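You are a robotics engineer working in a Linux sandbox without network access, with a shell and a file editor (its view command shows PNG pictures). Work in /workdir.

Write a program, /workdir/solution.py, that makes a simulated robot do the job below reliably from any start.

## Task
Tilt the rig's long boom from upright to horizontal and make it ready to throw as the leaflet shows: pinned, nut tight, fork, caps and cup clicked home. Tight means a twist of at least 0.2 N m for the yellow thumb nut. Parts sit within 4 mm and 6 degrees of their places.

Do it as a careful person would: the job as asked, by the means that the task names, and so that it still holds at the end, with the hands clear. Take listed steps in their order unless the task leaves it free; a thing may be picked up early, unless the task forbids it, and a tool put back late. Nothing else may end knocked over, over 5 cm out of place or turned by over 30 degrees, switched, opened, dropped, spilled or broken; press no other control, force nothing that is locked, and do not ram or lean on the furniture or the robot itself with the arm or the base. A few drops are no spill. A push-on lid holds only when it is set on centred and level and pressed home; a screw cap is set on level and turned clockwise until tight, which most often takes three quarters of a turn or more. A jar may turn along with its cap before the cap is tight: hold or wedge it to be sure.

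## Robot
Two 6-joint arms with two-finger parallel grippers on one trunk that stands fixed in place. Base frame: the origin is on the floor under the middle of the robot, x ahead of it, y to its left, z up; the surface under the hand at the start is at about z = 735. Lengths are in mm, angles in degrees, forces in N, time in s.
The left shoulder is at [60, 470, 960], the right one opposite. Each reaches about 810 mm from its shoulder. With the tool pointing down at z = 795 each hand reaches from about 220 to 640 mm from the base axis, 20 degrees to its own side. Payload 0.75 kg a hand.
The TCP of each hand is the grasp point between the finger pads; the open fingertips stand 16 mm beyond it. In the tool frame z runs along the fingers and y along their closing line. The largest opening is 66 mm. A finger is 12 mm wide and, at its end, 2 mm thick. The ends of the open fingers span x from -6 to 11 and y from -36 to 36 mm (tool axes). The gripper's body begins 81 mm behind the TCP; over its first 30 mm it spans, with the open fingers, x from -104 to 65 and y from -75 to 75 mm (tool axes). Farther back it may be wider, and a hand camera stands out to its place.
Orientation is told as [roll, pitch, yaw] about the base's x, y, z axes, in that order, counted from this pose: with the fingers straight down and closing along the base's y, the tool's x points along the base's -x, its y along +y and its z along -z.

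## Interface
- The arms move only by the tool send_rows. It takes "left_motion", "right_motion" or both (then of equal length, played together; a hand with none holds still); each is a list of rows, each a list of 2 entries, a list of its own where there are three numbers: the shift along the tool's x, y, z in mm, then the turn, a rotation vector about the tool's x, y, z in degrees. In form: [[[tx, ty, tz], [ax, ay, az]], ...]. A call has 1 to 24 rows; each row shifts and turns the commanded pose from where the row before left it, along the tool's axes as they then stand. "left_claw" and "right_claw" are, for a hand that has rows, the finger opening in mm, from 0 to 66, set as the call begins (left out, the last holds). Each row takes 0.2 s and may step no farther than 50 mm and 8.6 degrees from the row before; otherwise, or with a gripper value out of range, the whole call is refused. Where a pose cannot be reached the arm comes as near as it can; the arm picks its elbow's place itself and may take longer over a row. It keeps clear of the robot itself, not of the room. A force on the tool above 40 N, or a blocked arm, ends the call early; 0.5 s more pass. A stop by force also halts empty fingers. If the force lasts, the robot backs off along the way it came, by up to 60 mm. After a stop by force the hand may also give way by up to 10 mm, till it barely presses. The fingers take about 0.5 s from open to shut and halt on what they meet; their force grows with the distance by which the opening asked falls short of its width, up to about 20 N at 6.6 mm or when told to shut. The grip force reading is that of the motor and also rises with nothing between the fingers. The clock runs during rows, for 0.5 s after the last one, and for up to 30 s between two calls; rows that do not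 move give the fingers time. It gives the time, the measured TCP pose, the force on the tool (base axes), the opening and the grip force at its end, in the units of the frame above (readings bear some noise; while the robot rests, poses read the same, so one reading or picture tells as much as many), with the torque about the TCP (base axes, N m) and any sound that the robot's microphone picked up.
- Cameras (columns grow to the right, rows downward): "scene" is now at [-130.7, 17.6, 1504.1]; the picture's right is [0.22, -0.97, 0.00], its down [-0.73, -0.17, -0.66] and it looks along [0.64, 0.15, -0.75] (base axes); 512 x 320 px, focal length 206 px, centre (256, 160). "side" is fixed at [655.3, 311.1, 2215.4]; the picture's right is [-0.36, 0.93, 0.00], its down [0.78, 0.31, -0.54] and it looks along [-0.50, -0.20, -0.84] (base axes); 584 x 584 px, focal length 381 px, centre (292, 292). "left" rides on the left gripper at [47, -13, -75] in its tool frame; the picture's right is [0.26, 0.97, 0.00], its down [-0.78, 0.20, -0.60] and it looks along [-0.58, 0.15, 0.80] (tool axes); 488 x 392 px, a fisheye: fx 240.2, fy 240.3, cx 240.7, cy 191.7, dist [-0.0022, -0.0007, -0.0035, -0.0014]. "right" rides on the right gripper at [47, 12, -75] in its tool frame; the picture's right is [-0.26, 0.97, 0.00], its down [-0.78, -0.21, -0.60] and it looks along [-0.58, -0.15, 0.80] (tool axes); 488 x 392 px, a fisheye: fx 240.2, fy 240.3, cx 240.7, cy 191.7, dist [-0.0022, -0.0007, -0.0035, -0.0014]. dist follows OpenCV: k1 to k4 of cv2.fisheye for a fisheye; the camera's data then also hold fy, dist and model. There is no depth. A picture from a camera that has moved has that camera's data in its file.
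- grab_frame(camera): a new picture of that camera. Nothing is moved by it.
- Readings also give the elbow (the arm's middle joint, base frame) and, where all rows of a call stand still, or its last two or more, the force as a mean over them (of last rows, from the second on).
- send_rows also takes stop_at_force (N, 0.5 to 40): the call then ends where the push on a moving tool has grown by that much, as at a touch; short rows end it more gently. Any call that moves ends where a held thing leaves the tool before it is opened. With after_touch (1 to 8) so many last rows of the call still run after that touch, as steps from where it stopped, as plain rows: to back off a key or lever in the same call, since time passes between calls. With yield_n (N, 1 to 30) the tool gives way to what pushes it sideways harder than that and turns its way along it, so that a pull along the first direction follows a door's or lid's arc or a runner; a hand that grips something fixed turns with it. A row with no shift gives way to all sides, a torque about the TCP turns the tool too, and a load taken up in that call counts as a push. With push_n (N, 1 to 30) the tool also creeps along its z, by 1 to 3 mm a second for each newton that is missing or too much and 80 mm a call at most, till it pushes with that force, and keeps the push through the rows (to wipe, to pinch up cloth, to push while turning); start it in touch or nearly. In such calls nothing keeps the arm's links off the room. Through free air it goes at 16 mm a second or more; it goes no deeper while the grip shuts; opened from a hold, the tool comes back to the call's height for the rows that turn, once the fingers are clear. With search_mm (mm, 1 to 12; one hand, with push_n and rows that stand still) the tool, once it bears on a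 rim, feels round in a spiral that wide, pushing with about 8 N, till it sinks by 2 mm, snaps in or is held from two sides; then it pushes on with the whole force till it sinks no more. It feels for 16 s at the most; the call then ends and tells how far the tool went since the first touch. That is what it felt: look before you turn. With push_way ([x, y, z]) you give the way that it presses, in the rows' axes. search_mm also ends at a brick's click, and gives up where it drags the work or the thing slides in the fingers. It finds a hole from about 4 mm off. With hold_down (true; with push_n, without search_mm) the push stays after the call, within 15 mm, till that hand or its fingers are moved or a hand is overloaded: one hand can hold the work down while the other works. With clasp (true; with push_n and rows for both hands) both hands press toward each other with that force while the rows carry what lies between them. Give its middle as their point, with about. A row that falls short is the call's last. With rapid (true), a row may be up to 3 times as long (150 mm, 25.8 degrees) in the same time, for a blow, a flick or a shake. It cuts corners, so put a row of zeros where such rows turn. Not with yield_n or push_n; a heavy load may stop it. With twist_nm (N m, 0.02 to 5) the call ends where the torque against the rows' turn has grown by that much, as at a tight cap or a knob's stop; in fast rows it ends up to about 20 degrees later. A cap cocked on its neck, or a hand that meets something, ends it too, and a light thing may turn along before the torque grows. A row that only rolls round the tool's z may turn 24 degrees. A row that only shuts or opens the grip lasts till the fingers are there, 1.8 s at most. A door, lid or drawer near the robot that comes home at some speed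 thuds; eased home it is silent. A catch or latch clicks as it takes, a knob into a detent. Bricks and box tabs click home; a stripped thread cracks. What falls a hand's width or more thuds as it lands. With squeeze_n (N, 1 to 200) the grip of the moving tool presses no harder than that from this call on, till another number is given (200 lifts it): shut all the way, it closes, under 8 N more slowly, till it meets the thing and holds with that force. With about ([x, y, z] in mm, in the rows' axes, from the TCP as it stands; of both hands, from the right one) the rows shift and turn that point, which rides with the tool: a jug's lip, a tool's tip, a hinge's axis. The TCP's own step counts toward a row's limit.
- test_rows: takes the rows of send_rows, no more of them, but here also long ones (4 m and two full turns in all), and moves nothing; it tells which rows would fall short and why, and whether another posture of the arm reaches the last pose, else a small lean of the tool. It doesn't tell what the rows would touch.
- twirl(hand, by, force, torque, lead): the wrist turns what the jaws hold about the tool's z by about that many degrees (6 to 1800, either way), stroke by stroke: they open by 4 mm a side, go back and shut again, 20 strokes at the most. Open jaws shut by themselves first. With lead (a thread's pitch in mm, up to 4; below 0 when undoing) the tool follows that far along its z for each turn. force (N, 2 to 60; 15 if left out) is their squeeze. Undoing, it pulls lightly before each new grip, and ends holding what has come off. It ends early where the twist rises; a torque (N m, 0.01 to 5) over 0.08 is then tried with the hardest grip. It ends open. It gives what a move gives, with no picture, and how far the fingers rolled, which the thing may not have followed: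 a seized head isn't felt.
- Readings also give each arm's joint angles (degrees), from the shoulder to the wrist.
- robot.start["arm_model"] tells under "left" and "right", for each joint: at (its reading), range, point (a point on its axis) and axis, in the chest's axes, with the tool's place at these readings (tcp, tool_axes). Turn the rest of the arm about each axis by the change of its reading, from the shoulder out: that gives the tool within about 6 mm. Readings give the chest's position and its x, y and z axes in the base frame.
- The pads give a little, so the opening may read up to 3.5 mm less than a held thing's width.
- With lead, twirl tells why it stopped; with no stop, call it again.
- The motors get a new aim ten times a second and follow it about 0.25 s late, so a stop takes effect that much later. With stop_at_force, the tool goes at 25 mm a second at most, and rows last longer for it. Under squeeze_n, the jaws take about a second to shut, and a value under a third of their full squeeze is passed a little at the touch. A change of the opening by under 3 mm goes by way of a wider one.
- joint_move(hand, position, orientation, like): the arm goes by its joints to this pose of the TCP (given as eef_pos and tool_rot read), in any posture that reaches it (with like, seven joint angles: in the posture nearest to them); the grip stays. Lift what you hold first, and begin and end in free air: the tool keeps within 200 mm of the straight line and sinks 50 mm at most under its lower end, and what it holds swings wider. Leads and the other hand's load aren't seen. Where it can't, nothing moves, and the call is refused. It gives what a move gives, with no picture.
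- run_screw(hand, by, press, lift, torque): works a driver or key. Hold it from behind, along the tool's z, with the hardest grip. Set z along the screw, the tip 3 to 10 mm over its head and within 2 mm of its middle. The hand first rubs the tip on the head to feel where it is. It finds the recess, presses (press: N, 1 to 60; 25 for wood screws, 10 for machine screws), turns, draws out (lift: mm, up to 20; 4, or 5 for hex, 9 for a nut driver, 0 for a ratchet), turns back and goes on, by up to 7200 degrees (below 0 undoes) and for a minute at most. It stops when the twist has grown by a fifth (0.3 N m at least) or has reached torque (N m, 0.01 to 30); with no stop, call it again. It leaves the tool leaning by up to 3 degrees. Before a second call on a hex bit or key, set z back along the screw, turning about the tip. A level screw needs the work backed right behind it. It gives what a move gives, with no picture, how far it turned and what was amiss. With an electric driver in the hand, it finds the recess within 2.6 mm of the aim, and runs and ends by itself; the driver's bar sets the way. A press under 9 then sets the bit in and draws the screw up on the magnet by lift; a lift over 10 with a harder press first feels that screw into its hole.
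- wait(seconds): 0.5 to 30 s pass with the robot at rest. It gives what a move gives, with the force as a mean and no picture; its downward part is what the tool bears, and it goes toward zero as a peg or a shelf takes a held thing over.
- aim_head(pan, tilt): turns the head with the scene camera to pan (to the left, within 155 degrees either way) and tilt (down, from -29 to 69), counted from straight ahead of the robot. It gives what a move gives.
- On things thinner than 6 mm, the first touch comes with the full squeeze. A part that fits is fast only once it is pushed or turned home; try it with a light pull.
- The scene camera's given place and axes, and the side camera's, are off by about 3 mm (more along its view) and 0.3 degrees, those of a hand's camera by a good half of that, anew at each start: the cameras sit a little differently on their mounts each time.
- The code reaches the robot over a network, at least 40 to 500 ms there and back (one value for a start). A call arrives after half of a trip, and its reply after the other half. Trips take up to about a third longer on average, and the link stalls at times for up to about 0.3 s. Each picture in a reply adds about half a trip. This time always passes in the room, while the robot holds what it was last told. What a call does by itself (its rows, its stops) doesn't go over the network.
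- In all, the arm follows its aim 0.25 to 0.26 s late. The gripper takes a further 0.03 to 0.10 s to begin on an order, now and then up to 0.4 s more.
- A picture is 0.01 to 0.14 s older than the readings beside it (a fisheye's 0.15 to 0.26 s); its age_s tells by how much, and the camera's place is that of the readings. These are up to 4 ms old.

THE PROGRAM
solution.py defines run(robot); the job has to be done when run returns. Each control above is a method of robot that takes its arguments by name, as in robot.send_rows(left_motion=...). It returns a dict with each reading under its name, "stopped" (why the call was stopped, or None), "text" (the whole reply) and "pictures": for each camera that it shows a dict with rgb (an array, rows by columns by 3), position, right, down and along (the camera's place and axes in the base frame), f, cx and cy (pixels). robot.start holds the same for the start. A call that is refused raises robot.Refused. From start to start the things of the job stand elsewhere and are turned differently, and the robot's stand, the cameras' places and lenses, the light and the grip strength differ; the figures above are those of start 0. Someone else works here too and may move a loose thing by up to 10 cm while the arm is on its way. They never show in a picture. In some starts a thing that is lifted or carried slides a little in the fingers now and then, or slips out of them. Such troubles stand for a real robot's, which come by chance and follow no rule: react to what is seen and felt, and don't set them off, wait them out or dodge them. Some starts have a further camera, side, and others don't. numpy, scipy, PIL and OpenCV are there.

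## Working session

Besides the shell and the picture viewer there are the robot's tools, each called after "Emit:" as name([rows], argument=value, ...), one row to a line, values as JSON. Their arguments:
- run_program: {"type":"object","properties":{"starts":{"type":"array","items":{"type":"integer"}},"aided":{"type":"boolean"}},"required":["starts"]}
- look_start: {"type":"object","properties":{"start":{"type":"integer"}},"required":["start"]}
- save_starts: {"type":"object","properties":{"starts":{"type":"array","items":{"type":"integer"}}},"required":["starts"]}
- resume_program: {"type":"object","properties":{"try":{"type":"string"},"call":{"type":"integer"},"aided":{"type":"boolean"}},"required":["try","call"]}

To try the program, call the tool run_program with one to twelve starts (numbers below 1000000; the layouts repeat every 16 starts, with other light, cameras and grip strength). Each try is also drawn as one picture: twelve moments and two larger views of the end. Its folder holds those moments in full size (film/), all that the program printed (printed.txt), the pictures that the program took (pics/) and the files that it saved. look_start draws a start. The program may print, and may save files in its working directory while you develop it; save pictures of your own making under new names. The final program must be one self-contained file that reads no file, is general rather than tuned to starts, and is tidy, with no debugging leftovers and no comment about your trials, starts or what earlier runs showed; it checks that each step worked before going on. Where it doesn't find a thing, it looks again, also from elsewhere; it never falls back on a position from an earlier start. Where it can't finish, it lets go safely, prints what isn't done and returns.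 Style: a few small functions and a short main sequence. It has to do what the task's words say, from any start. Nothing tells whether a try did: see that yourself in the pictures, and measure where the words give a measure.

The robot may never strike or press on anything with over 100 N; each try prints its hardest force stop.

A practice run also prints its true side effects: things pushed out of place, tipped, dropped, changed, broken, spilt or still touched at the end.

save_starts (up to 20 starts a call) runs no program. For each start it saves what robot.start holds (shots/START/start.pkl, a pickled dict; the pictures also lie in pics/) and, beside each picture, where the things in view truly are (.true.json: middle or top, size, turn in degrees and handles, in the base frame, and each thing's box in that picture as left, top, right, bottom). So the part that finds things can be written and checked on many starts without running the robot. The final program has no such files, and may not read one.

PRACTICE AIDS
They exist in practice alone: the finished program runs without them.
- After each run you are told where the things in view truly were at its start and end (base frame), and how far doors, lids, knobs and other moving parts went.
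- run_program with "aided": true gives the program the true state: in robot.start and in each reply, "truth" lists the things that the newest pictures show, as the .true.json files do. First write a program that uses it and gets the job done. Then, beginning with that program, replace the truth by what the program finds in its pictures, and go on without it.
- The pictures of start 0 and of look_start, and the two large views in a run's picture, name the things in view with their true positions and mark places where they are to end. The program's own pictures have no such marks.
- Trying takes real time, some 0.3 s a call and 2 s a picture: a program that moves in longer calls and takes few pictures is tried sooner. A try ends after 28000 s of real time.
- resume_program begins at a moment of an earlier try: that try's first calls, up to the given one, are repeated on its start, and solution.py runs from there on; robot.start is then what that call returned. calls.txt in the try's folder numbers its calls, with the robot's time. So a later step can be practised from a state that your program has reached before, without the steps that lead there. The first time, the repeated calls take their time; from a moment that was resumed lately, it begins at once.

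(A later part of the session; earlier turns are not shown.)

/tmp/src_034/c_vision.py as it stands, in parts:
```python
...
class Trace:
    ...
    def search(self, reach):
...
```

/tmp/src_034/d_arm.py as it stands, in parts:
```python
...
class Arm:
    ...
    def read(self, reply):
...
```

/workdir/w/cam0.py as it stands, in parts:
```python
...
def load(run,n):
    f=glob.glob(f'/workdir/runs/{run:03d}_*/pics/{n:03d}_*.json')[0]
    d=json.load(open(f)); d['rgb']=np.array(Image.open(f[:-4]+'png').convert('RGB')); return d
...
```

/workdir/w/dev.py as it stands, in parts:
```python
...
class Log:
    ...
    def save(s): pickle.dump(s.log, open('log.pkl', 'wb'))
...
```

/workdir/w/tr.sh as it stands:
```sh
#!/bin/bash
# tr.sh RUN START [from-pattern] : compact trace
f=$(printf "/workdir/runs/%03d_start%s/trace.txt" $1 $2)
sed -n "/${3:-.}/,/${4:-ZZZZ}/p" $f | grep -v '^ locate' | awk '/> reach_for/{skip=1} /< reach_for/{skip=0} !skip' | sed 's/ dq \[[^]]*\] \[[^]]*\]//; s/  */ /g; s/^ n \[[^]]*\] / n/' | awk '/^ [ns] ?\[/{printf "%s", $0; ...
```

```bash
cd /workdir; cat > /tmp/st.py <<'E'
import sys; sys.path[:0]=['/workdir/w','/workdir/w/src']
import pickle,numpy as np,os
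np.set_printoptions(suppress=True,linewidth=200,precision=1)
from h_work import *
run,s,pat,n0,n1=os.environ['A'].split(',')
L=pickle.load(open(f'/workdir/runs/{int(run):03d}_start{s}/log.pkl','rb'))
j=[i for i in range(len(L)) if pat in L[i][2].get('text','')][0]
for i in range(j-int(n0),j+int(n1)):
    c,k,r=L[i][:3]
    sd='right' if 'right_motion' in k else 'left'
    if 'left_eef_pos' not in r or c=='wait': continue
    R=Rotation.from_euler('xyz',r[sd+'_tool_rot'],degrees=True).as_matrix()@DOWN
    d=R@np.sum([x[0] for x in k.get(sd+'_motion',[[[0,0,0]]])],axis=0)
    print(i,sd[0],len(k.get(sd+'_motion',[])),k.get(sd+'_claw',''),d,np.array(r[sd+'_eef_pos']),r[sd+'_wrist_force'],r[sd+'_wrist_torque'],r[sd+'_joint angles'][-1],r[sd+'_opening'],'<<<'*(i==j))
E
cd w; A='34,102,heard: pop,34,3' python - < /tmp/st.py; echo; A='34,107,passed its limit,12,3' python - < /tmp/st.py; grep -B8 'passed its limit' ../runs/034_start107/trace.txt | head -9 | cut -c1-150
```

```text
738 l 24  [143.5 -22.4 130.1] [510.3 146.4 928.6] [-12.7, 6.3, -1.9] [-0.02, -0.2, 0.05] 100.7 24.9 
739 l 0  [0. 0. 0.] [510.7 146.5 927.8] [3.9, -2.4, 2.3] [0.07, 0.19, -0.01] 100.6 24.9 
742 l 4  [-1.3 -1.5 19.9] [509.6 146.8 927.7] [13.8, -7.0, 1.6] [0.12, 0.13, -0.01] 100.1 24.9 
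743 l 4  [ -1.    0.4 -31.7] [510.1 145.9 918.1] [3.1, -0.4, 3.5] [0.14, 0.13, -0.04] 99.6 24.9 
746 l 2  [ 0.   0.3 -4.2] [509.7 145.9 914.8] [2.1, -1.1, 1.7] [0.13, 0.13, -0.07] 99.3 24.9 
747 l 2  [ 0.1 -0.3 -2.7] [509.5 146.1 912.4] [-2.0, 0.8, 1.3] [0.16, 0.13, -0.05] 99.3 24.9 
748 l 2  [ 0.2 -0.4 -1.6] [510.7 145.7 911.5] [1.2, -1.1, 3.4] [0.16, 0.11, -0.03] 99.3 24.9 
749 l 2  [-0.5  0.  -0.9] [510.2 145.2 910.2] [2.0, -1.2, 2.1] [0.13, 0.15, -0.07] 99.3 24.9 
750 l 2  [ 1.   1.9 -0.5] [509.5 145.4 908.8] [2.4, -1.1, 3.5] [0.15, 0.14, -0.06] 98.9 24.9 
751 l 2  [ 0.7 -0.2 -1.5] [509.6 145.4 906.8] [0.3, 0.3, 2.6] [0.14, 0.15, -0.07] 98.9 24.9 
752 l 2  [ 0.1 -1.  -1.4] [509.5 145.3 904.6] [-7.4, 3.1, 0.9] [0.08, 0.06, -0.01] 98.9 24.9 
753 l 2  [-0.2 -0.1 -2.2] [509.8 145.  903.6] [5.6, -2.6, 7.8] [0.21, 0.4, -0.08] 99.0 24.9 
754 l 3  [ 0.3 -0.8 12. ] [509.7 145.  903.8] [2.2, -1.6, 0.0] [0.1, 0.05, 0.0] 99.0 24.9 
755 l 4 36.9 [0. 0. 0.] [509.6 145.  903.9] [1.6, -1.0, -0.3] [0.0, -0.07, 0.03] 99.0 36.6 
756 l 11  [ 4.8 12.7 54. ] [512.3 158.3 944.6] [1.4, -0.4, -4.6] [-0.1, -0.09, 0.04] 99.5 36.6 
760 l 12 42.0 [ -1.8 -16.3 -39.6] [506.7 141.9 931.1] [1.5, 0.1, 2.6] [0.06, 0.19, -0.03] 149.8 41.6 
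761 l 0  [0. 0. 0.] [506.6 141.8 929.8] [-8.0, 5.6, -1.4] [-0.1, -0.03, -0.04] 149.9 41.6 
764 l 5  [ -0.4   0.4 -15.1] [506.5 141.9 917.7] [2.9, -1.6, 2.6] [0.08, 0.2, -0.03] 149.9 41.6 
765 l 4  [ 0.4 -0.5 -8.9] [506.9 141.5 908.3] [2.2, -2.9, 3.4] [0.05, 0.2, -0.01] 149.9 41.6 
766 l 2  [ 0.1 -0.1 -4.2] [507.2 141.  903.4] [3.2, -1.9, 4.2] [0.02, 0.18, -0.01] 149.9 41.6 
767 l 2  [-0.1 -0.  -1.5] [506.8 141.1 902. ] [3.1, -2.1, 2.4] [0.06, 0.21, -0.06] 149.9 41.6 
768 l 5 0.0 [0. 0. 0.] [507.  141.5 901.3] [1.1, -0.4, 5.7] [0.03, 0.07, 0.0] 149.9 24.1 
769 l 2  [ 0.9 -0.1 -1.5] [507.  141.5 901.3] [3.5, -0.6, 7.7] [0.11, 0.2, 0.02] 149.9 24.1 
770 l 2  [0. 0. 0.] [507.1 141.6 901.3] [-4.7, 3.8, 4.3] [0.01, 0.0, 0.07] 147.2 24.1 
771 l 2  [0. 0. 0.] [507.3 141.5 901.3] [-9.9, 7.0, 3.0] [-0.01, -0.16, 0.05] 144.2 24.1 
772 l 19  [0. 0. 0.] [510.2 140.1 898.3] [3.7, -1.3, -0.5] [-0.33, -0.01, 0.04] 1.4 24.1 <<<
773 l 19  [0. 0. 0.] [506.1 143.1 894.9] [-8.0, 7.3, 4.6] [-0.2, -0.19, 0.11] -149.7 24.2 
774 l 4 42.0 [0. 0. 0.] [507.3 142.  895.5] [-10.6, 8.0, -1.3] [0.03, -0.1, 0.02] -150.1 42.6 

360 l 16 35.0 [ -57.7  219.8 -125.9] [356.7 240.6 796.9] [-6.6, 2.4, 1.4] [-0.04, -0.2, 0.12] 41.5 35.0 
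361 l 0  [0. 0. 0.] [357.2 240.4 796.6] [-6.9, 2.6, 1.8] [-0.02, -0.17, 0.09] 41.5 35.0 
364 l 6  [-17.   -8.7 -28.5] [344.1 230.2 769.9] [2.1, -1.3, 1.8] [0.04, 0.17, -0.11] 40.2 35.0 
367 l 7  [ 0.2 -6.4 -0.2] [339.  226.9 758.9] [6.2, -2.7, -4.5] [-0.03, 0.19, -0.15] 41.7 35.0 
368 l 2  [-3.  -0.8 -5.8] [338.2 225.3 757.5] [4.2, -1.0, -2.3] [0.0, 0.23, -0.09] 41.4 35.0 
369 l 2  [-2.8 -0.1 -6.1] [339.3 222.7 756.9] [2.1, -0.8, 2.8] [-0.02, 0.2, -0.1] 40.7 35.0 
370 l 2  [-3.2  1.1 -4.8] [336.  223.8 753.6] [1.7, 0.7, 2.8] [0.01, 0.19, -0.1] 39.7 35.0 
371 l 2  [-0.7 -0.8 -2.8] [335.7 223.1 752.6] [2.9, 3.2, 10.5] [0.12, 0.3, -0.2] 39.5 35.5 
372 l 5 0.0 [0. 0. 0.] [330.  227.1 752.5] [-2.5, 1.0, 0.2] [0.04, -0.18, 0.1] 39.6 18.2 <<<
373 l 0  [0. 0. 0.] [330.1 227.6 752.4] [-1.5, 0.8, -0.3] [0.0, -0.07, 0.02] 39.6 18.2 
374 l 5 35.0 [28.5 13.7 50.3] [353.4 244.2 794.4] [-1.3, 0.7, -4.0] [-0.04, -0.21, 0.13] 44.5 35.3 
  glide 0 [-2.2 -4.3 -6.4] rot [ 0.2 -0.2  0.1]
    n [-0.7 -2.1 -2.2] [-1.5 -2.8 -5. ] -2
    n [-0.7 -1.5 -2.5] [-2.7 -0.2 -4.4] 3
    n [-1.9  0.2 -2.7] [ 0.5 -1.4 -1. ] 3
    n [ 0.3 -1.3 -1.2] [ 0.8 -0.7 -0. ] 10
  glide -> True
< reach_for None 16s
> grip
  STOP left send_rows [-26.  33. 114. -42.  49. -40.] [-2.5, 1.0, 0.2] [0.04, -0.18, 0.1] stopped in row 1 (left hand): the force on the tool passed i
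```

```bash
cd /workdir; for s in 98 110 114; do echo "== $s"; W=900 w/tr.sh 34 $s 'mount cup' '== end' | sed '/== end/q' | grep -v '^ mv\|^look\|anchor\|reach_for' ; done | cut -c1-700
```

```text
== 98
##### mount cup
pick cup right [ 7. 0. 15. -0. -135. -0.] [ 58. 63. 56. -49. 33. -102.]
 relax [-0. -0.1 -0. ] [-9.0, 10.8, 2.5] o 36.1
 feel 49 [ 0.5 0.1 -0.5 0.5 1.9 0.4] 65/4291 65/4294 
 refit extension [ 0.3 -0.2 0.9 -1. -0.7 -0.1] 1.03 0.33 24
 feel 50 [ 0.5 0.1 -0.5 0.5 1.7 0.3] 65/3997 66/3998 
 refit extension [ 0.4 -0.4 0.8 -0.9 -1.2 -0.1] 1.20 0.43 39
 glide 9.4 [ 1.3 0.9 -16.6] rot [-0.1 0.1 0.3]
 n[ -0. 0.1 -12. ] 2 n[ -0.8 -0. -10.8] -0 n[-0.9 -1.1 -9.4] 1 n[ 0.1 -0.7 -8.2] 2 n[ 0.9 0.2 -6.9] 2 n[ 0.7 0.1 -6.8] 2
 glide -> True
 press from [ 0.7 0.1 -6.8] [6.5, 2.1, 1.9] [18. 44. 69. 51. 61. 89.] [ 1. 1. 1. 1. -1. -1.]
 s [ 0. 0.2 -0.8] [0 1 9] s [-0. 0.1 -1.4] [ 4 1 13] s [-0.3 0.2 -1.5] [-4 1 15] s [-0.8 -0. -1.7] [ 6 3 16] s [-1.3 -0.4 -2. ] [ 5 6 18] s [-1.9 -0.7 -2.8] [ 2 5 25] s [-1.9 -1.6 -3.8] [ 4 7 26] s [ -3.2 -9.6 -11.5] [ 0 1 21] s [-12.8 -27.9 -62. ] [2 0 3] s [ -15.4 -25.3 -109.8] [4 0 3] s [ -8.7 -17. -123.7] [-20 -12 32]
 pressed False [ -8. -16.3 -122.6] [-19.8, -11.6, 32.2] o 43.5
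 relax [1.1 0.3 0.3] [-6.9, -1.9, -0.1] o 43.2
< lead_in True 38s
 relax [2. 0.9 2.4] [-7.8, -2.2, 0.0] o 43.2
 relax [ 0.5 -0.1 -0.2] [-6.3, 6.7, 0.4] o 35.7
 refit cup [ 0. 0. 0. -0. 0. -0.] 0.00 0.00 0
== end True t 806 call 435 tilt -0.1
== 110
##### mount cup
pick cup right [ 6. 0. 16. -0. -150. -0.] [ 22. 56. 64. 35. 44. 103.]
 relax [-0.1 0.1 0. ] [-1.1, 2.1, 1.0] o 36.2
 feel 60 [-0.3 -0.2 1.2 0.3 0.3 0.3] 62/3642 63/3639 
 refit extension [ 0.2 -0.3 0.1 -1.3 0.2 0.2] 0.93 0.51 40
 feel 61 [-0.3 -0.2 1.1 0.6 -0. 0.1] 63/3559 64/3560 
 refit extension [ 0.3 -0. -0.3 -1.1 -0.8 0.3] 1.00 0.50 42
 glide 9.4 [ 1.1 0.9 -15. ] rot [-0.4 0.9 -0.2]
 n[ 0.3 0.6 -10.9] 3 n[ 0.7 0.7 -9.3] 2 n[ 0.5 0.2 -8. ] 3 n[ 0.4 0.1 -6.5] 3
 glide -> True
 press from [ 0.4 0.1 -6.5] [0.5, -0.6, 2.8] [ 34. 32. 85. 21. 37. 139.] [-1. 1. 1. 1. -1. -1.]
 s [-0.5 -0.7 -1.1] [1 2 6] s [-0.2 -0.8 -1.5] [ 2 2 10] s [-0.3 -0.9 -1.7] [ 3 3 10] s [-0.4 -1. -1.9] [ 5 5 14] s [-0.9 -1. -2.4] [ 2 2 15] s [-0.9 -1.7 -3. ] [-1 0 15] s [-1.2 -2.2 -3.9] [ 2 3 18] s [ -1.7 -5.8 -10.1] [ 1 1 17] s [ -1.9 -6.3 -13. ] [ 3 2 21] s [ -1.8 -6.9 -14.6] [ 2 0 23] s [-11.3 -17. -46.4] [-3 -4 5]
 pressed False [-10.6 -16.4 -45.6] [-3.1, -3.9, 5.4] o 41.5
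 relax [-0.4 -0.5 -0.2] [-1.8, -2.1, -0.9] o 41.5
< lead_in True 37s
 relax [ 0.2 -0.1 -0.3] [2.8, 0.2, -0.6] o 41.5
 relax [0.2 0.1 0.2] [-0.1, 0.7, -2.6] o 36.2
 refit cup [ 0.6 -0.7 1.7 -2.4 -0.1 0. ] 0.02 0.96 -6
 TROUBLE the cup is not on the rig
!!! Mishap: the cup is not on the rig.
== end False t 816 call 531 tilt -0.1
== 114
##### mount cup
pick cup right [ 9. 0. 17. -0. -135. -0.] [ 60. 67. 48. -48. 44. -97.]
 relax [-0.1 0. 0.1] [-3.8, 3.0, -2.4] o 36.4
 feel 50 [-0.9 -0.1 0.3 0.1 1.3 0.1] 65/3867 66/3859 
 refit extension [ 0.1 -0.5 0.6 -0.5 -0.1 -0.2] 1.03 0.44 33
 feel 51 [-1. -0.3 0.9 0.4 3.1 0.5] 60/3932 66/3879 
 refit extension [ 0.3 -0.6 0.8 -0.6 -0.1 -0.2] 0.95 0.44 31
 feel 52 [-0.9 -0.1 0.2 0.1 0.9 0.1] 68/3946 68/3949 
 refit extension [ 0.2 -0.6 0.8 -0.8 -0. -0.2] 0.97 0.45 32
 feel 53 [-1. -0.3 0.8 0.3 2.7 0.5] 59/3894 59/3896 
 refit extension [ 0.3 -0.6 0.9 -0.7 -0.1 -0.2] 1.00 0.44 33
 glide 9.4 [ 0.4 -1. -15.5] rot [-0.5 -1.5 -0.2]
 n[ 0.1 -0.5 -12.4] 4 n[ 0.3 -0.1 -10.8] 3 n[ 0.1 -0.3 -9. ] 3 n[-0. 0.3 -8.2] 2 n[-0.2 0.2 -6.8] 4
 glide -> True
 press from [-0.2 0.2 -6.8] [-2.5, -1.4, 4.2] [ 22. 32. 90. 55. 32. 106.] [-1. 1. 1. 1. -1. -1.]
 s [ 0.2 -0.7 -0.8] [4 2 6] s [-0. -0.9 -1.3] [3 2 9] s [-0.6 -0.9 -1.8] [ 1 2 12] s [-0.8 -1. -1.9] [ 6 4 13] s [-1.3 -2.4 -3. ] [-2 1 15] s [-1.4 -2.9 -3.3] [-2 0 17] s [-1.4 -3.2 -3.5] [ 0 1 20] s [-2.3 -5.4 -9. ] [-4 -1 22] s [-1.9 -5.3 -9.4] [ 1 -2 27] s [-1.8 -5.1 -9.3] [ 0 -1 27] s [-1.8 -5. -9.1] [ 0 0 26]
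 pressed False [-1.6 -4.9 -8.8] [-0.2, 0.3, 26.2] o 43.9
 relax [ 0.4 -0.1 1.4] [-1.6, -1.5, 2.0] o 43.9
< lead_in True 51s
 relax [0.1 0.1 0.2] [1.1, 0.0, 1.3] o 43.9
 relax [0.2 0.3 0.2] [0.5, -0.7, -2.0] o 36.3
 refit cup [-0.1 0.7 0.4 -3.9 -0. -0. ] 0.00 1.00 -0
 TROUBLE the cup is not on the rig
!!! Mishap: the cup is not on the rig.
== end False t 857 call 474 tilt -0.1
```

```bash
cd /workdir; cat > /tmp/cup.py <<'E'
import re,glob,sys,numpy as np
for f in sorted(glob.glob('/workdir/runs/%s_start*/trace.txt'%sys.argv[1])):
    part=None; out=[]; 
    for l in open(f):
        l=re.sub(r'\s+',' ',l)
        if l.startswith('#####'): part=' '.join(l.split()[1:])
        if part!='mount cup': continue
        if l.startswith('pick'): hold=l.split('] [')[0].split()[-2]
        if l.startswith(' feel'): fe=re.search(r'\[([^]]*)\]',l).group(1).split()
        if l.startswith(' refit extension'): ex=re.search(r'\[([^]]*)\]',l).group(1).split()
        if l.startswith(' press from'): p=re.findall(r'\[([^]]*)\]',l); out=[]
        if l.startswith(' s ['): q=re.findall(r'\[([^]]*)\]',l); out.append('%s/%s'%(q[0].split()[2],q[1].split()[2])); lat=q[0].split()[:2]
        if l.startswith(' pressed'): print(f.split('/')[-2].replace('start',''),hold,'j',','.join(p[2].replace('.','').split()),'m',','.join(p[0].split()),'|',' '.join(out[:8]),'lat',','.join(lat),l.split()[1][0])
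E
python /tmp/cup.py '03[134]'
```

```text
031_41 -150. j 34,31,86,23,34,138 m 0.,-0.2,-6.3 | -1.2/2 -2.3/5 -3.6/8 -4.6/8 -5.4/11 -8./13 lat -3.,-0.2 T
031_44 -150. j 23,25,98,30,37,124 m -0.7,-0.1,-6.8 | -0.7/5 -1.4/5 -2.6/8 -4./11 -8./11 lat -2.2,-0.3 T
031_45 -150. j 26,19,108,32,34,121 m -0.6,-0.,-6.5 | -0.7/3 -1.6/6 -2./8 -3.3/9 -4.4/12 -8.2/13 lat -2.3,-0.8 T
031_47 -165. j 43,40,65,-13,63,-129 m -0.2,-0.1,-5.3 | -0.7/4 -1.6/5 -2.6/8 -2.9/9 -3.4/8 -5.5/10 -7.8/13 lat -3.,-0.2 T
031_51 -165. j 53,42,62,-19,66,-127 m 0.1,0.5,-6.9 | -2.7/8 -3.9/8 -4.9/8 -8.7/9 lat -2.5,-0.2 T
031_55 -150. j 29,28,92,28,36,128 m -1.,0.,-6.7 | -0.8/5 -1.4/6 -2.4/7 -3.5/8 -4.6/12 -8./13 lat -3.6,-0.2 T
031_56 -165. j 43,27,89,-15,53,-132 m -0.1,-0.4,-6. | -1.4/5 -2.4/7 -2.9/8 -4./9 -4.5/11 -7.3/10 lat -3.2,-0.2 T
031_58 -150. j 31,40,70,20,45,141 m -0.1,-0.1,-6.6 | -1.1/4 -3.7/4 -4.9/11 -6.4/9 -9.5/12 lat -3.1,-0.8 T
031_59 -150. j 38,41,70,22,46,129 m -0.6,0.,-6. | -1.6/3 -2.2/7 -3.5/7 -4.4/11 -5.4/10 -8.5/11 lat -2.6,-0.5 T
031_68 -150. j 27,40,69,28,80,62 m 0.,-0.,-6.5 | -2./6 -3.3/9 -4.8/10 -8.2/10 lat -0.2,-0.3 T
031_70 -150. j 25,26,95,22,39,129 m -0.8,-0.7,-6.8 | -0.2/6 -0.6/10 -0.8/11 -0.9/11 -1.1/14 -1.2/14 -1.4/16 -1.5/20 lat -2.,-1.5 F
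031_70 -150. j 25,25,96,21,39,131 m -0.4,-0.6,-6.3 | -1.1/5 -1.3/8 -2./7 -2.5/8 -3.6/10 -4.1/11 -4.3/12 -6.6/10 lat -1.3,-0. T
033_100 -150. j 26,42,67,29,82,62 m 0.5,0.3,-6.2 | -1.5/5 -3.1/9 -5./12 -8.8/12 lat 0.3,-0.4 T
033_101 -150. j 31,41,69,21,45,138 m -1.,0.2,-6.5 | -1.7/5 -2.6/6 -2.9/7 -4.9/10 -5.7/11 -8.8/15 -11.6/16 lat -3.7,-1.3 T
033_105 -150. j 34,31,86,23,35,138 m 0.1,0.1,-6.3 | -0.9/5 -2.9/5 -3.6/9 -4.1/9 -4.7/12 -8.5/12 lat -3.2,-0.9 T
033_109 -150. j 25,18,109,35,33,117 m -0.4,-0.2,-6.1 | -0.5/5 -0.7/7 -1.5/8 -1.9/9 -3./9 -7.1/10 lat -2.4,-0.5 T
033_86 -150. j 24,25,97,27,38,124 m -0.4,0.2,-6. | -0.4/5 -1./7 -1.7/8 -2.2/8 -3.1/11 -6.7/9 lat -3.1,0.3 T
033_92 -150. j 23,25,96,28,39,125 m -0.5,-0.1,-6.3 | -1./5 -2.1/7 -3.3/6 -4.1/11 -7.2/11 lat -2.8,-0.1 T
033_93 -150. j 26,19,108,30,35,122 m -0.6,-0.,-5.8 | -0.3/6 -0.8/7 -1./7 -1.9/9 -3./11 -6.9/12 lat -2.1,-0.3 T
033_95 -165. j 43,40,65,-12,63,-129 m -0.1,-0.4,-6.8 | -1./5 -1.8/6 -3.3/9 -4.1/10 -5.3/10 -9.1/14 lat -2.6,-0.1 T
033_96 -150. j 22,25,97,31,38,126 m -0.1,0.1,-5.5 | -0.5/5 -0.9/7 -1.5/9 -2.8/8 -3.8/10 -7.3/12 lat -2.4,-0.5 T
033_97 -150. j 24,26,96,26,39,121 m 0.9,-0.2,-6.2 | -1.1/5 -1.6/8 -3./8 -3.8/11 -7.4/9 lat -2.5,-0.2 T
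033_98 -135. j 22,32,91,57,31,104 m 0.6,-0.8,-5.7 | -0.8/6 -2.3/8 -3.2/9 -6.6/10 lat -2.1,0.3 T
033_99 -165. j 52,42,61,-19,67,-126 m -0.6,1.7,-5.1 | -0.6/7 -0.9/8 -0.9/9 -3./8 -5./11 -8.8/10 lat -5.2,1.1 T
034_102 -150. j 25,25,97,25,38,127 m -0.6,-0.4,-6.9 | -0.6/8 -0.7/10 -0.9/12 -1./12 -1.4/14 -1.5/16 -4.9/12 -7.9/15 lat -3.9,-0. T
034_103 -150. j 29,28,92,27,37,129 m 0.1,-0.,-6.4 | -0.4/3 -1.4/6 -2.2/6 -3.5/8 -4.6/11 -7.5/14 -9./16 lat -2.,-1.1 T
034_104 -165. j 43,28,88,-15,54,-132 m -0.5,-0.1,-6.4 | -1.1/6 -1.4/6 -2.2/7 -3.5/10 -4.4/12 -8.7/13 lat -3.1,-0.3 T
034_106 -150. j 31,39,71,22,43,140 m -0.3,-0.4,-6.6 | -1.5/5 -2./7 -3./8 -4./7 -5.5/11 -9.2/12 lat -2.7,-0.6 T
034_107 -150. j 38,41,69,19,48,132 m 0.6,-0.2,-6.7 | -2./4 -3./8 -5.7/8 -6./9 -7.7/9 lat -1.1,-0.2 T
034_108 -150. j 23,25,96,28,39,125 m -0.6,-0.2,-6.5 | -1./4 -1.5/7 -2.5/7 -3.9/10 -7.8/10 lat -2.7,-0.1 T
034_109 -150. j 26,19,108,32,34,120 m 0.2,-0.2,-6.2 | -0.5/4 -0.9/7 -1.8/8 -2.3/9 -3.2/10 -7./10 lat -2.8,-0.5 T
034_110 -150. j 34,32,85,21,37,139 m 0.4,0.1,-6.5 | -1.1/6 -1.5/10 -1.7/10 -1.9/14 -2.4/15 -3./15 -3.9/18 -10.1/17 lat -11.3,-17. F
034_110 -135. j 28,33,90,56,36,91 m 0.9,-0.7,-6.6 | -1.6/5 -2.6/7 -4.1/8 -6.1/12 -10./14 lat -2.8,-0.6 T
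034_114 -135. j 22,32,90,55,32,106 m -0.2,0.2,-6.8 | -0.8/6 -1.3/9 -1.8/12 -1.9/13 -3./15 -3.3/17 -3.5/20 -9./22 lat -1.8,-5. F
034_114 -135. j 18,45,67,48,62,90 m 0.6,-0.7,-6.7 | -2.6/7 -3.9/8 -7.7/10 lat -2.4,0.3 T
034_38 -150. j 24,27,94,25,41,125 m 0.3,0.5,-6. | -1./4 -2.1/6 -2.4/8 -3.3/10 -6.9/11 lat -3.2,0. T
034_93 -150. j 26,19,108,32,34,120 m 0.3,-0.7,-6.3 | -0.9/6 -1.3/7 -1.7/10 -3.7/11 -6.6/9 lat -3.1,-0. T
034_98 -135. j 18,44,69,51,61,89 m 0.7,0.1,-6.8 | -0.8/9 -1.4/13 -1.5/15 -1.7/16 -2./18 -2.8/25 -3.8/26 -11.5/21 lat -8.7,-17. F
034_98 -150. j 25,36,77,25,45,135 m 0.4,-0.2,-6. | -0.7/4 -2.2/8 -2.7/8 -3.5/8 -8./8 lat -3.,0.2 T
```

```bash
cd /workdir; python - <<'E'
from PIL import Image
ims=[Image.open(f'runs/034_start{s}/o{n:03d}.jpg').crop((250,300,750,740)) for s,n in ((98,50),(110,61),(114,53))]
import re
for r,s in ((33,98),(34,103),(34,108)):
    t=open(f'runs/{r:03d}_start{s}/trace.txt').read(); t=t[t.index('##### mount cup'):]; t=t[:t.index('press from')]
    ims.append(Image.open(f'runs/{r:03d}_start{s}/o{int(re.findall(r"feel (.d+)".replace(".d",chr(92)+"d"),t)[-1]):03d}.jpg').crop((250,300,750,740)))
M=Image.new('RGB',(1500,880))
for k,im in enumerate(ims): M.paste(im,(500*(k%3),440*(k//3)))
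M.save('/tmp/m.png')
E
```

```text
(no output)
```

View /tmp/m.png

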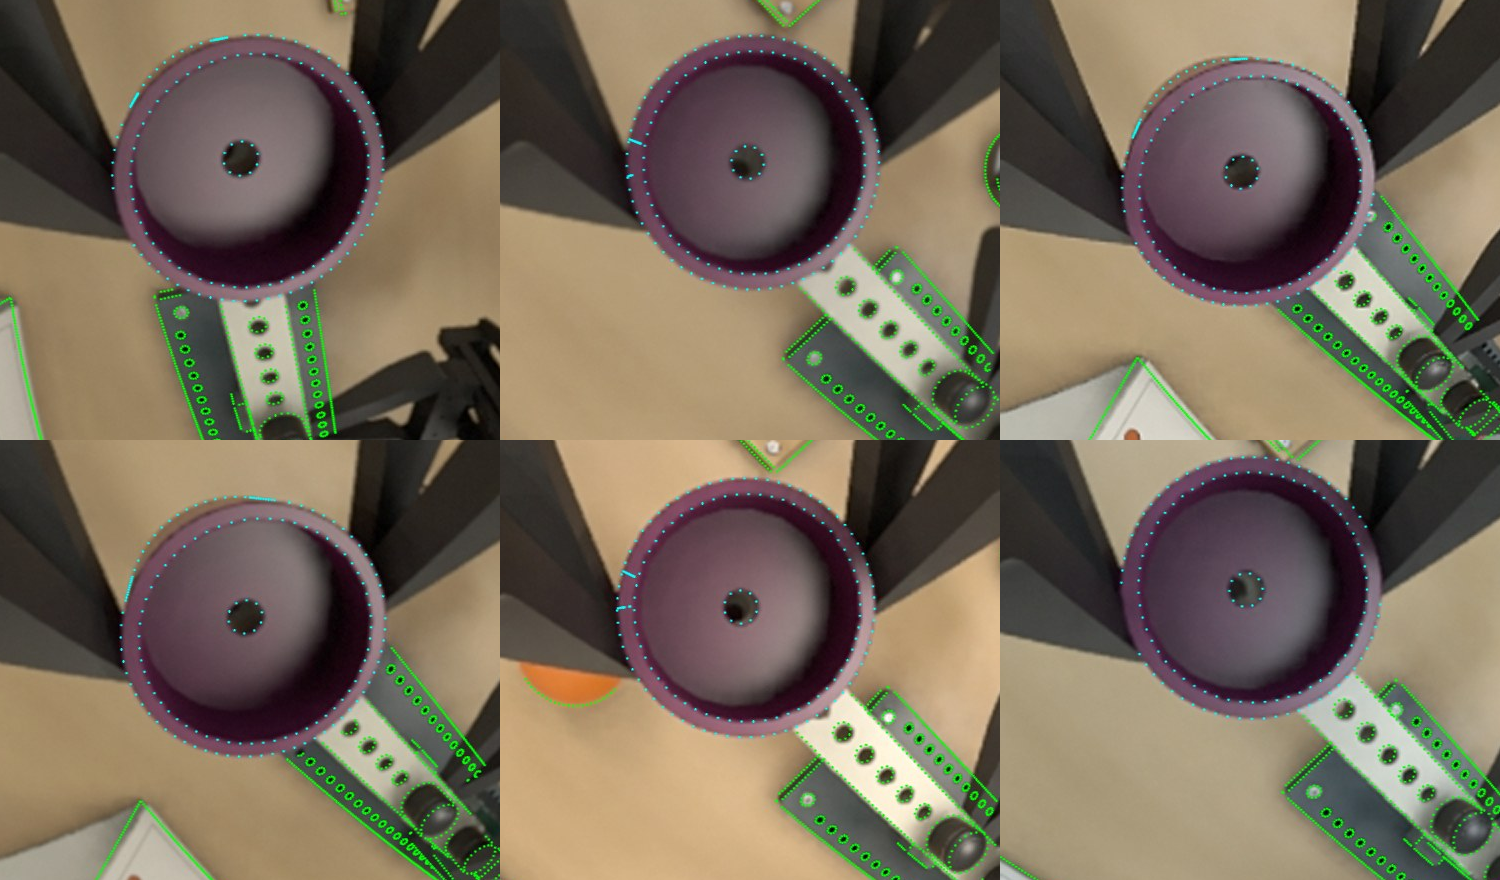

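```bash
cd /workdir; ls; wc -l w/src/*.py; cat w/src/d_arm.py
```

```text
pics
runs
shots
solution.py
start0
w
   236 w/src/a_geom.py
   201 w/src/b_models.py
   280 w/src/c_vision.py
   345 w/src/d_arm.py
   148 w/src/e_world.py
   305 w/src/f_see.py
   117 w/src/g_plan.py
   541 w/src/h_work.py
  2173 total
from c_vision import *


# ---------------------------------------------------------------- the arms

LOW, HIGH = np.array([-120, -100, 17, -166, 13, -166]), np.array([120, 67, 168, 166, 122, 166])
STIFFNESS = np.array([43, 265, 227, 10, 37, 10.4])
STICK = np.array([0.12, 1.1, 0.45, 0.15, 0.18, 0.15])  # how far a joint's command leads before it moves
UPPER, CRANK, FORE, HAND = 300.0, 59.55, 300.0, 199.7
DOWN = np.diag([-1.0, 1.0, -1.0])
# The spread of an arm's errors: joint offsets, its base, the camera's mount, and what is left at one posture.
ERRORS = np.array([0.5, 0.5, 0.5, 2.4, 2, 2.6, 7, 7, 4, 0.35, 0.35, 1, 1.5, 1.5, 2.5, 0.18, 0.18, 0.18, 0.5, 0.5, 0.5, 0.15, 0.15, 0.15])


def spin(k, angles):
    """Turns about axis k, one for each angle."""
    c, s = np.cos(np.asarray(angles) * RAD), np.sin(np.asarray(angles) * RAD)
    R, i, j = np.zeros(c.shape + (3, 3)), (k + 1) % 3, (k + 2) % 3
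    R[..., k, k], R[..., i, i], R[..., j, j], R[..., j, i], R[..., i, j] = 1, c, c, s, -s
    return R


def chain(shoulder, a):
    """The tool's pose at these joint angles, and a point on each joint's axis with its direction."""
    about_z, about_y = spin(2, a), spin(1, a)
    upper = about_z[0] @ about_y[1]
    fore = upper @ about_y[2] @ about_z[3]
    R = fore @ about_y[4] @ about_z[5]
    elbow = shoulder + upper @ (CRANK, 0, UPPER)
    wrist = elbow + fore[:, 2] * FORE
    return (pose(wrist + R[:, 2] * HAND, R), np.array([shoulder, shoulder, elbow, wrist, wrist, wrist]),
            np.array([Z, upper[:, 1], upper[:, 1], fore[:, 2], fore[:, 1], R[:, 2]]))


def solve(shoulder, T):
    """The joint angles for one tool pose or many, elbow up and wrist unflipped; nan beyond the reach."""
    w = T[..., :3, 3] - T[..., :3, 2] * HAND - shoulder
    out, upper, crank = np.hypot(w[..., 0], w[..., 1]), np.hypot(UPPER, CRANK), np.arctan2(CRANK, UPPER)
    cosine = (out ** 2 + w[..., 2] ** 2 - upper ** 2 - FORE ** 2) / (2 * upper * FORE)
    bend = np.arccos(np.where(np.abs(cosine) < 1, cosine, np.nan))
    lift = np.arctan2(out, w[..., 2]) - np.arctan2(FORE * np.sin(bend), upper + FORE * np.cos(bend))
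    waist = np.arctan2(w[..., 1], w[..., 0])
    M = np.swapaxes(spin(2, waist / RAD) @ spin(1, (lift + bend) / RAD), -1, -2) @ T[..., :3, :3]
    return np.stack([waist, lift - crank, bend + crank, np.arctan2(M[..., 1, 2], M[..., 0, 2]),
                     np.arccos(np.clip(M[..., 2, 2], -1, 1)), np.arctan2(M[..., 2, 1], -M[..., 2, 0])], axis=-1) / RAD


def strain(a):
    """How awkward postures are; infinite outside the joints' ranges."""
    over = np.maximum([0, 0, 56, 0, 35, 0] - a, 0) * [0, 0, 1 / 16, 0, 1 / 14, 0]
    over += np.maximum(np.abs(a) - [80, 60, 150, 70, 110, 130], 0) / [30, 30, 20, 80, 20, 40]
    return np.where(np.all((a > LOW) & (a < HIGH), axis=-1), np.sum(over ** 2, axis=-1), np.inf)


class Trouble(Exception):
    """A step did not go as it should."""


class Arm:
    """An arm with its camera. It learns how its readings differ from the truth, and makes up for its joints' friction."""

    def __init__(self, robot, side):
        self.robot, self.side, self.sign = robot, side, -1 if side == "left" else 1
        self.shoulder = np.array([60, -470.0 * self.sign, 960])
        self.error, self.doubt = np.zeros(24), np.diag(ERRORS ** 2)
        self.way, self.trim, self.load = np.zeros(6), np.zeros((2, 6)), 0.0
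        self.a = self.command = solve(self.shoulder, self.reported(robot.start))
        self.held, self.hold, self.in_hand, self.gripped = None, None, None, None
        self.sightings, self.snaps, self.pops, self.stops, self.adrift = 0, 0, 0, 0, True
        self.body = Thing("hand", hand_shape(self.sign, 0))
        self.read(robot.start)
        self.view = View(robot.start["pictures"][side])
        self.mount = inv(self.reported(robot.start)) @ self.view.pose
        self.home = solve(self.shoulder, pose((270, -500 * self.sign, 1010), DOWN))

    def reported(self, reply):
        turned = Rotation.from_euler("xyz", reply[self.side + "_tool_rot"], degrees=True)
        return pose(reply[self.side + "_eef_pos"], turned.as_matrix() @ DOWN)

    def read(self, reply):
        self.reply, self.opening = reply, reply[self.side + "_opening"]
        heard = " ".join(line for line in reply["text"].splitlines() if line.startswith("heard"))
        self.snaps, self.pops = self.snaps + heard.count("snap"), self.pops + heard.count("pop")
        a, kept = solve(self.shoulder, self.reported(reply)), np.ones(24)
        kept[18:] = np.exp(-np.linalg.norm(a - self.a) / 40)
        self.a, self.error = a, self.error * kept
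        self.doubt = self.doubt * np.outer(kept, kept) + np.diag((1 - kept ** 2) * ERRORS ** 2)

    def call(self, control, **options):
        try:
            self.read(getattr(self.robot, control)(**options))
        except self.robot.Refused as refusal:
            raise Trouble(f"the {self.side} arm refused: {refusal}") from refusal

    def base(self, error):
        return shift(450, 0, TABLE) @ twist(error[6:12]) @ shift(-450, 0, -TABLE)

    def tool(self, a=None, error=None):
        """Where the tool truly is at these readings."""
        a, error = self.a if a is None else a, self.error if error is None else error
        return self.base(error) @ chain(self.shoulder, a + error[:6])[0] @ twist(error[18:])

    def lens(self, error=None):
        """The camera's pose in the tool's frame."""
        return self.mount @ twist((self.error if error is None else error)[12:18])

    def angles(self, T):
        """The readings at which the tool truly has this pose, or these poses."""
        return solve(self.shoulder, inv(self.base(self.error)) @ T @ inv(twist(self.error[18:]))) - self.error[:6]

    def learn(self, camera, terms, search, extra=()):
        """Fit the pose camera(error), and further unknowns with these spreads, to a picture; take the result into the errors.

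        terms(pose) gives the fit's terms and search(spread) its starts. Returns the amount of edges found and the further unknowns.
        """
        guess = camera(self.error)
        H = slope(lambda error: small_twist(inv(guess) @ camera(error)), self.error)
        spread = H @ self.doubt @ H.T
        weight = np.linalg.inv(block_diag(spread, *np.square(extra)))
        fits = [fit(terms(lambda x: guess @ twist(x)), weight, start, reaches) for start, reaches in search(spread)]
        x, told, share, amount = max(fits, key=lambda f: f[2] * f[3] - 0.5 * f[0] @ weight @ f[0], default=(0, 0, 0, 0))
        if share < 0.5 or amount < 40 or x @ weight @ x > 60:
            return 0.0, np.zeros(len(extra))
        gain = self.doubt @ H.T @ weight[:6, :6]
        self.error = self.error + gain @ x[:6]
        self.doubt = self.doubt - gain @ (spread - np.linalg.inv(told + weight)[:6, :6]) @ gain.T
        for _ in range(2):
            self.error = self.error + np.diag(ERRORS ** 2) @ H.T @ np.linalg.solve(
                H @ np.diag(ERRORS ** 2) @ H.T, small_twist(inv(camera(self.error)) @ guess @ twist(x)))
        return share * amount, x[6:]

    def learn_mount(self):
        """Find by the fingers' edges how the camera sits on the hand."""
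        edges = finger_edges(self.opening)
        self.learn(self.lens, lambda lens: [(self.view, edges, lambda x: inv(lens(x)), lambda x: [])],
                   lambda spread: [(np.zeros(6), (14, 8, 5, 3, 2))])
        self.aimed()

    def photo(self):
        """A picture taken at rest."""
        for _ in range(5):
            before = self.a
            self.call("wait", seconds=0.5)
            if np.abs(self.a - before).max() < 0.15:
                break
        self.view = View(self.robot.grab_frame(camera=self.side)["pictures"][self.side])
        return self.aimed()

    def aimed(self):
        """The last picture, with the camera's pose and the hand's parts as they are now believed."""
        self.view.pose, back = self.tool() @ self.lens(), inv(self.lens())
        self.view.fingers = [(finger_shape(round(self.opening)), back, 1.0)]
        if self.held:
            self.view.fingers.append((self.held.shape, back @ self.in_hand, 1.0))
        return self.view

    def bend(self, a, force):
        """How far the joints give under a force at the fingertips."""
        T, points, axes = chain(self.shoulder, a)
        return np.cross(axes, carry(T, (PAD, 0, 12)) - points) @ force / 1000 / STIFFNESS / RAD

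    def lead(self, a, force=(0, 0, 0)):
        """How far the command must lie ahead of the joints to carry the arm, overcome friction and push with this force."""
        T, points, axes = chain(self.shoulder, a)
        elbow, wrist, tip = (np.vstack([points[2:4], T[:3, 3]]) - self.shoulder) @ np.cross(axes[1], Z) / 1000
        sag = self.bend(a, np.add(force, Z * 9.81 * self.load)) + [0, -2.05 * (0.89 * elbow + 0.75 * wrist + 0.35 * tip), -0.35, 0, 0, 0]
        friction = np.array([0.15, 0.36 + 0.5 * abs(sag[1]), 0.42, 0.12, 0.18, 0.15])
        return sag + self.way * friction + self.trim[0] * (1 - self.way) / 2 + self.trim[1] * (1 + self.way) / 2

    def rows(self, commands):
        """Rows that lead through these commands, and the command after each row."""
        rows, reached, last = [], [], self.command
        for command in commands:
            step = untwist(inv(chain(self.shoulder, last)[0]) @ chain(self.shoulder, command)[0])
            parts = int(max(np.linalg.norm(step[:3]) / 46, np.linalg.norm(step[3:]) / 8.2)) + 1
            for a in np.linspace(last, command, parts + 1)[1:]:
                step = untwist(inv(chain(self.shoulder, last)[0]) @ chain(self.shoulder, a)[0]).round(4)
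                rows.append([step[:3].tolist(), step[3:].tolist()])
                reached.append(last := a)
        return rows, reached

    def send(self, commands, claw=None, **options):
        rows, reached = self.rows(commands)
        if claw is not None:
            options[self.side + "_claw"] = float(claw)
        for first in range(0, len(rows), 24):
            self.call("send_rows", **{self.side + "_motion": rows[first:first + 24]}, **options)
            self.command = reached[first:first + 24][-1]
            if self.reply["stopped"] or "out of reach" in self.reply["text"]:
                self.stops += 1
                self.halted()
                raise Trouble(f"the {self.side} arm stopped: {self.reply['stopped'] or 'out of reach'}")

    def halted(self):
        """The arm now holds itself where it is, by a command that is only roughly known."""
        self.way, self.adrift = np.zeros(6), True
        self.command = self.a + self.lead(self.a)

    def follow(self, path, step=40.0, rest=0, **options):
        """Move through these postures, by at most step a row."""
        stations, ways, path = [], [], [self.a] + list(path)
        if np.isnan(path).any():
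            raise Trouble(f"the {self.side} arm does not reach")
        for a, b in zip(path, path[1:]):
            self.way = np.where(np.abs(b - a) > 0.025, np.sign(b - a), self.way)
            move = untwist(inv(self.tool(a)) @ self.tool(b))
            parts = int(max(np.linalg.norm(move[:3]), 5.2 * np.linalg.norm(move[3:]), 4 * np.abs(b - a).max()) / step) + 1
            stations += list(np.linspace(a, b, parts + 1)[1 if stations else 0:])
            ways += [self.way] * (len(stations) - len(ways))
        commands = []
        for a, self.way in zip(stations, ways):
            commands.append(a + self.lead(a))
        self.send(commands + commands[-1:] * rest, **options)

    def line(self, T, spacing=12.0):
        """Postures along the straight line to this pose."""
        now = self.tool()
        move = untwist(inv(now) @ T)
        shares = np.linspace(0, 1, int(np.linalg.norm(move[:3]) / spacing) + 2)[1:]
        path = self.angles(np.array([now @ twist(move * share) for share in shares]))
        if not np.all((path > LOW - 5) & (path < HIGH + 5)):
            raise Trouble(f"the {self.side} arm does not reach")
        return path

    def miss(self, T, point):
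        """By how much a point of the tool has still to move for the tool to have this pose."""
        return carry(T, point) - carry(self.tool(), point)

    def anchor(self):
        """In free air, give the arm its command outright, since a sum of rows drifts."""
        T = chain(self.shoulder, self.command)[0]
        turned = Rotation.from_matrix(T[:3, :3] @ DOWN).as_euler("xyz", degrees=True)
        with contextlib.suppress(Trouble):
            self.call("joint_move", hand=self.side, position=T[:3, 3].tolist(), orientation=turned.tolist(),
                      like=self.reply[self.side + "_joint angles"])
            self.adrift = False

    def move(self, path, step=10.0, **options):
        """Follow a path in free air, and learn from where the joints come to rest."""
        start = self.a
        self.follow(path, step, rest=2, **options)
        slot, driven = ((self.way > 0).astype(int), range(6)), (path[-1] - start) * self.way > 0.3
        self.trim[slot] = np.clip(self.trim[slot] + 0.6 * driven * (path[-1] - self.a) * (not self.adrift), -1.5, 1.5)

    def nudge(self, point, d, way, wound):
        """Shift the command, without turning it, so that a point of the tool moves by d, above all across the way.

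        wound tells how much of its lead each joint has taken up, from -1 to 1; its new value is returned.
        """
        (T, points, axes), aim, before = chain(self.shoulder, self.a), chain(self.shoulder, self.command)[0], self.a
        lever, rate = np.cross(axes, carry(T, point) - points) * RAD, slope(lambda t: solve(self.shoulder, moved(aim, t)), np.zeros(3))
        best, rng = d, np.random.default_rng(0)
        for spread in (3, 1, 0.3):
            tried = np.vstack([best, best + rng.normal(size=(400, 3)) * spread])
            lead = wound * STICK + tried @ rate.T
            off = (lead - np.clip(lead, -STICK, STICK)) @ lever - d
            off -= 0.6 * np.outer(off @ way, way)
            best = tried[(np.sum(off ** 2, 1) + 0.01 * np.sum((tried - d) ** 2, 1)).argmin()]
        self.send([solve(self.shoulder, moved(aim, best))] * 2)
        went = self.a - before
        return np.where(np.abs(went) > 0.2, np.sign(went), np.clip(wound + (rate @ best - went) / STICK, -1, 1))

    def borne(self):
        """How hard the tool is pushed upward, friction in the joints included."""
        return self.reply[self.side + "_wrist_force"][2] + 9.81 * self.load

    def glide(self, T, point, way, stages, most=7.0, guided=-np.inf):
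        """Slide a point of the tool along its line to pose T, or till something clicks. Returns False if it is held back with the most force allowed.

        A stage tells how far short of T it ends, how near the line the point must be by then, and the longest step.
        On the last stretch, as long as guided, a hole or a peg leads the way, and to steer against it would prise at the rig.
        """
        slack, waits, wound, snaps = 0.0, 0, 0.9 * self.way, self.snaps
        for short, within, pace in stages:
            while self.snaps == snaps:
                miss = self.miss(T, point)
                ahead, aside = miss @ way - short, miss - way * (miss @ way)
                off = np.linalg.norm(aside)
                free = miss @ way > guided and slack < max(most - 1, 6) and self.borne() < max(most - 2.5, 4.5)
                waiting = off > within + 0.3 * max(ahead, 0) and ahead > -1.5 and free and waits < 8
                if ahead < 0.5 and not waiting:
                    break
                if slack > (1.2 if self.borne() > most else 2 * most):
                    return False
                waits += waiting
                step = 0.3 if waiting else np.clip(0.6 * ahead, 1.5, pace)
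                wound = self.nudge(point, way * step + aside * 0.8 * free * min(1, 3 / max(off, 0.1)), way, wound)
                gained = (miss - self.miss(T, point)) @ way
                slack = 0.0 if gained > max(0.6 * step, 0.3) else max(slack + step - max(gained, 0), 0)
        return True

    def press(self, way):
        """Push straight along this way, harder and harder, till something clicks. Returns whether it did.

        The shoulder and the elbow stick most, so they are urged on by as much as they fall behind the line.
        """
        start, snaps, urge = self.tool(), self.snaps, np.zeros(6)
        onward = self.angles(moved(start, way)) - self.a
        self.way = np.where(np.abs(onward) > 0.015, np.sign(onward), self.way)
        for force in np.r_[2.5:13:1.3, 13, 13]:
            a = self.angles(moved(start, way * (0.3 - self.miss(start, PADS[:3, 3]) @ way)))
            urge = np.clip(urge + (a - self.a) * self.way * [0, 0.9, 0.5, 0, 0, 0], 0, 1.5)
            self.send([a + self.lead(a, force * way) + urge * self.way] * 2)
            if self.snaps > snaps:
                return True
        return False

    def relax(self):
        """Stop pushing on what the tool touches."""
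        self.way = np.zeros(6)
        aim = self.a + self.lead(self.a)
        self.send([(self.command + aim) / 2, aim, aim])

    def seek(self, way):
        """Feel round on a rim for the hole in it. Returns whether the held thing sank into that."""
        along = way @ chain(self.shoulder, self.command)[0][:3, :3]
        self.call("send_rows", **{self.side + "_motion": [[[0, 0, 0], [0, 0, 0]]] * 2}, push_n=3, push_way=along.tolist(), search_mm=4)
        self.halted()
        return self.reply["stopped"] is not None

    def withdraw(self, d):
        self.follow(self.line(moved(self.tool(), d)), 8, rest=2)

    def torque(self):
        """How hard the held thing resists the wrist's turn, in N m."""
        return -np.dot(self.reply[self.side + "_wrist_torque"], self.tool()[:3, 2])

    def wring(self):
        """Wind the wrist on in small steps for as long as the held thing resists. Returns the greatest twist."""
        twists = []
        while len(twists) < 2 or (max(twists) > 0.12 and len(twists) < 9):
            self.send([self.command + [0, 0, 0, 0, 0, 3]] * 2)
            twists.append(self.torque())
        return max(twists)

    def stroke(self):
        """Turn the wrist to the end of its travel, or till the held thing resists."""
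        self.adrift = True
        for half in np.split(np.linspace(self.command, np.r_[self.command[:5], 150], 38), 2):
            self.send(half, twist_nm=0.35)
            if self.torque() > 0.2:
                return

    def lost_hold(self):
        return self.opening < self.held.holds[1][self.hold] - 5
```

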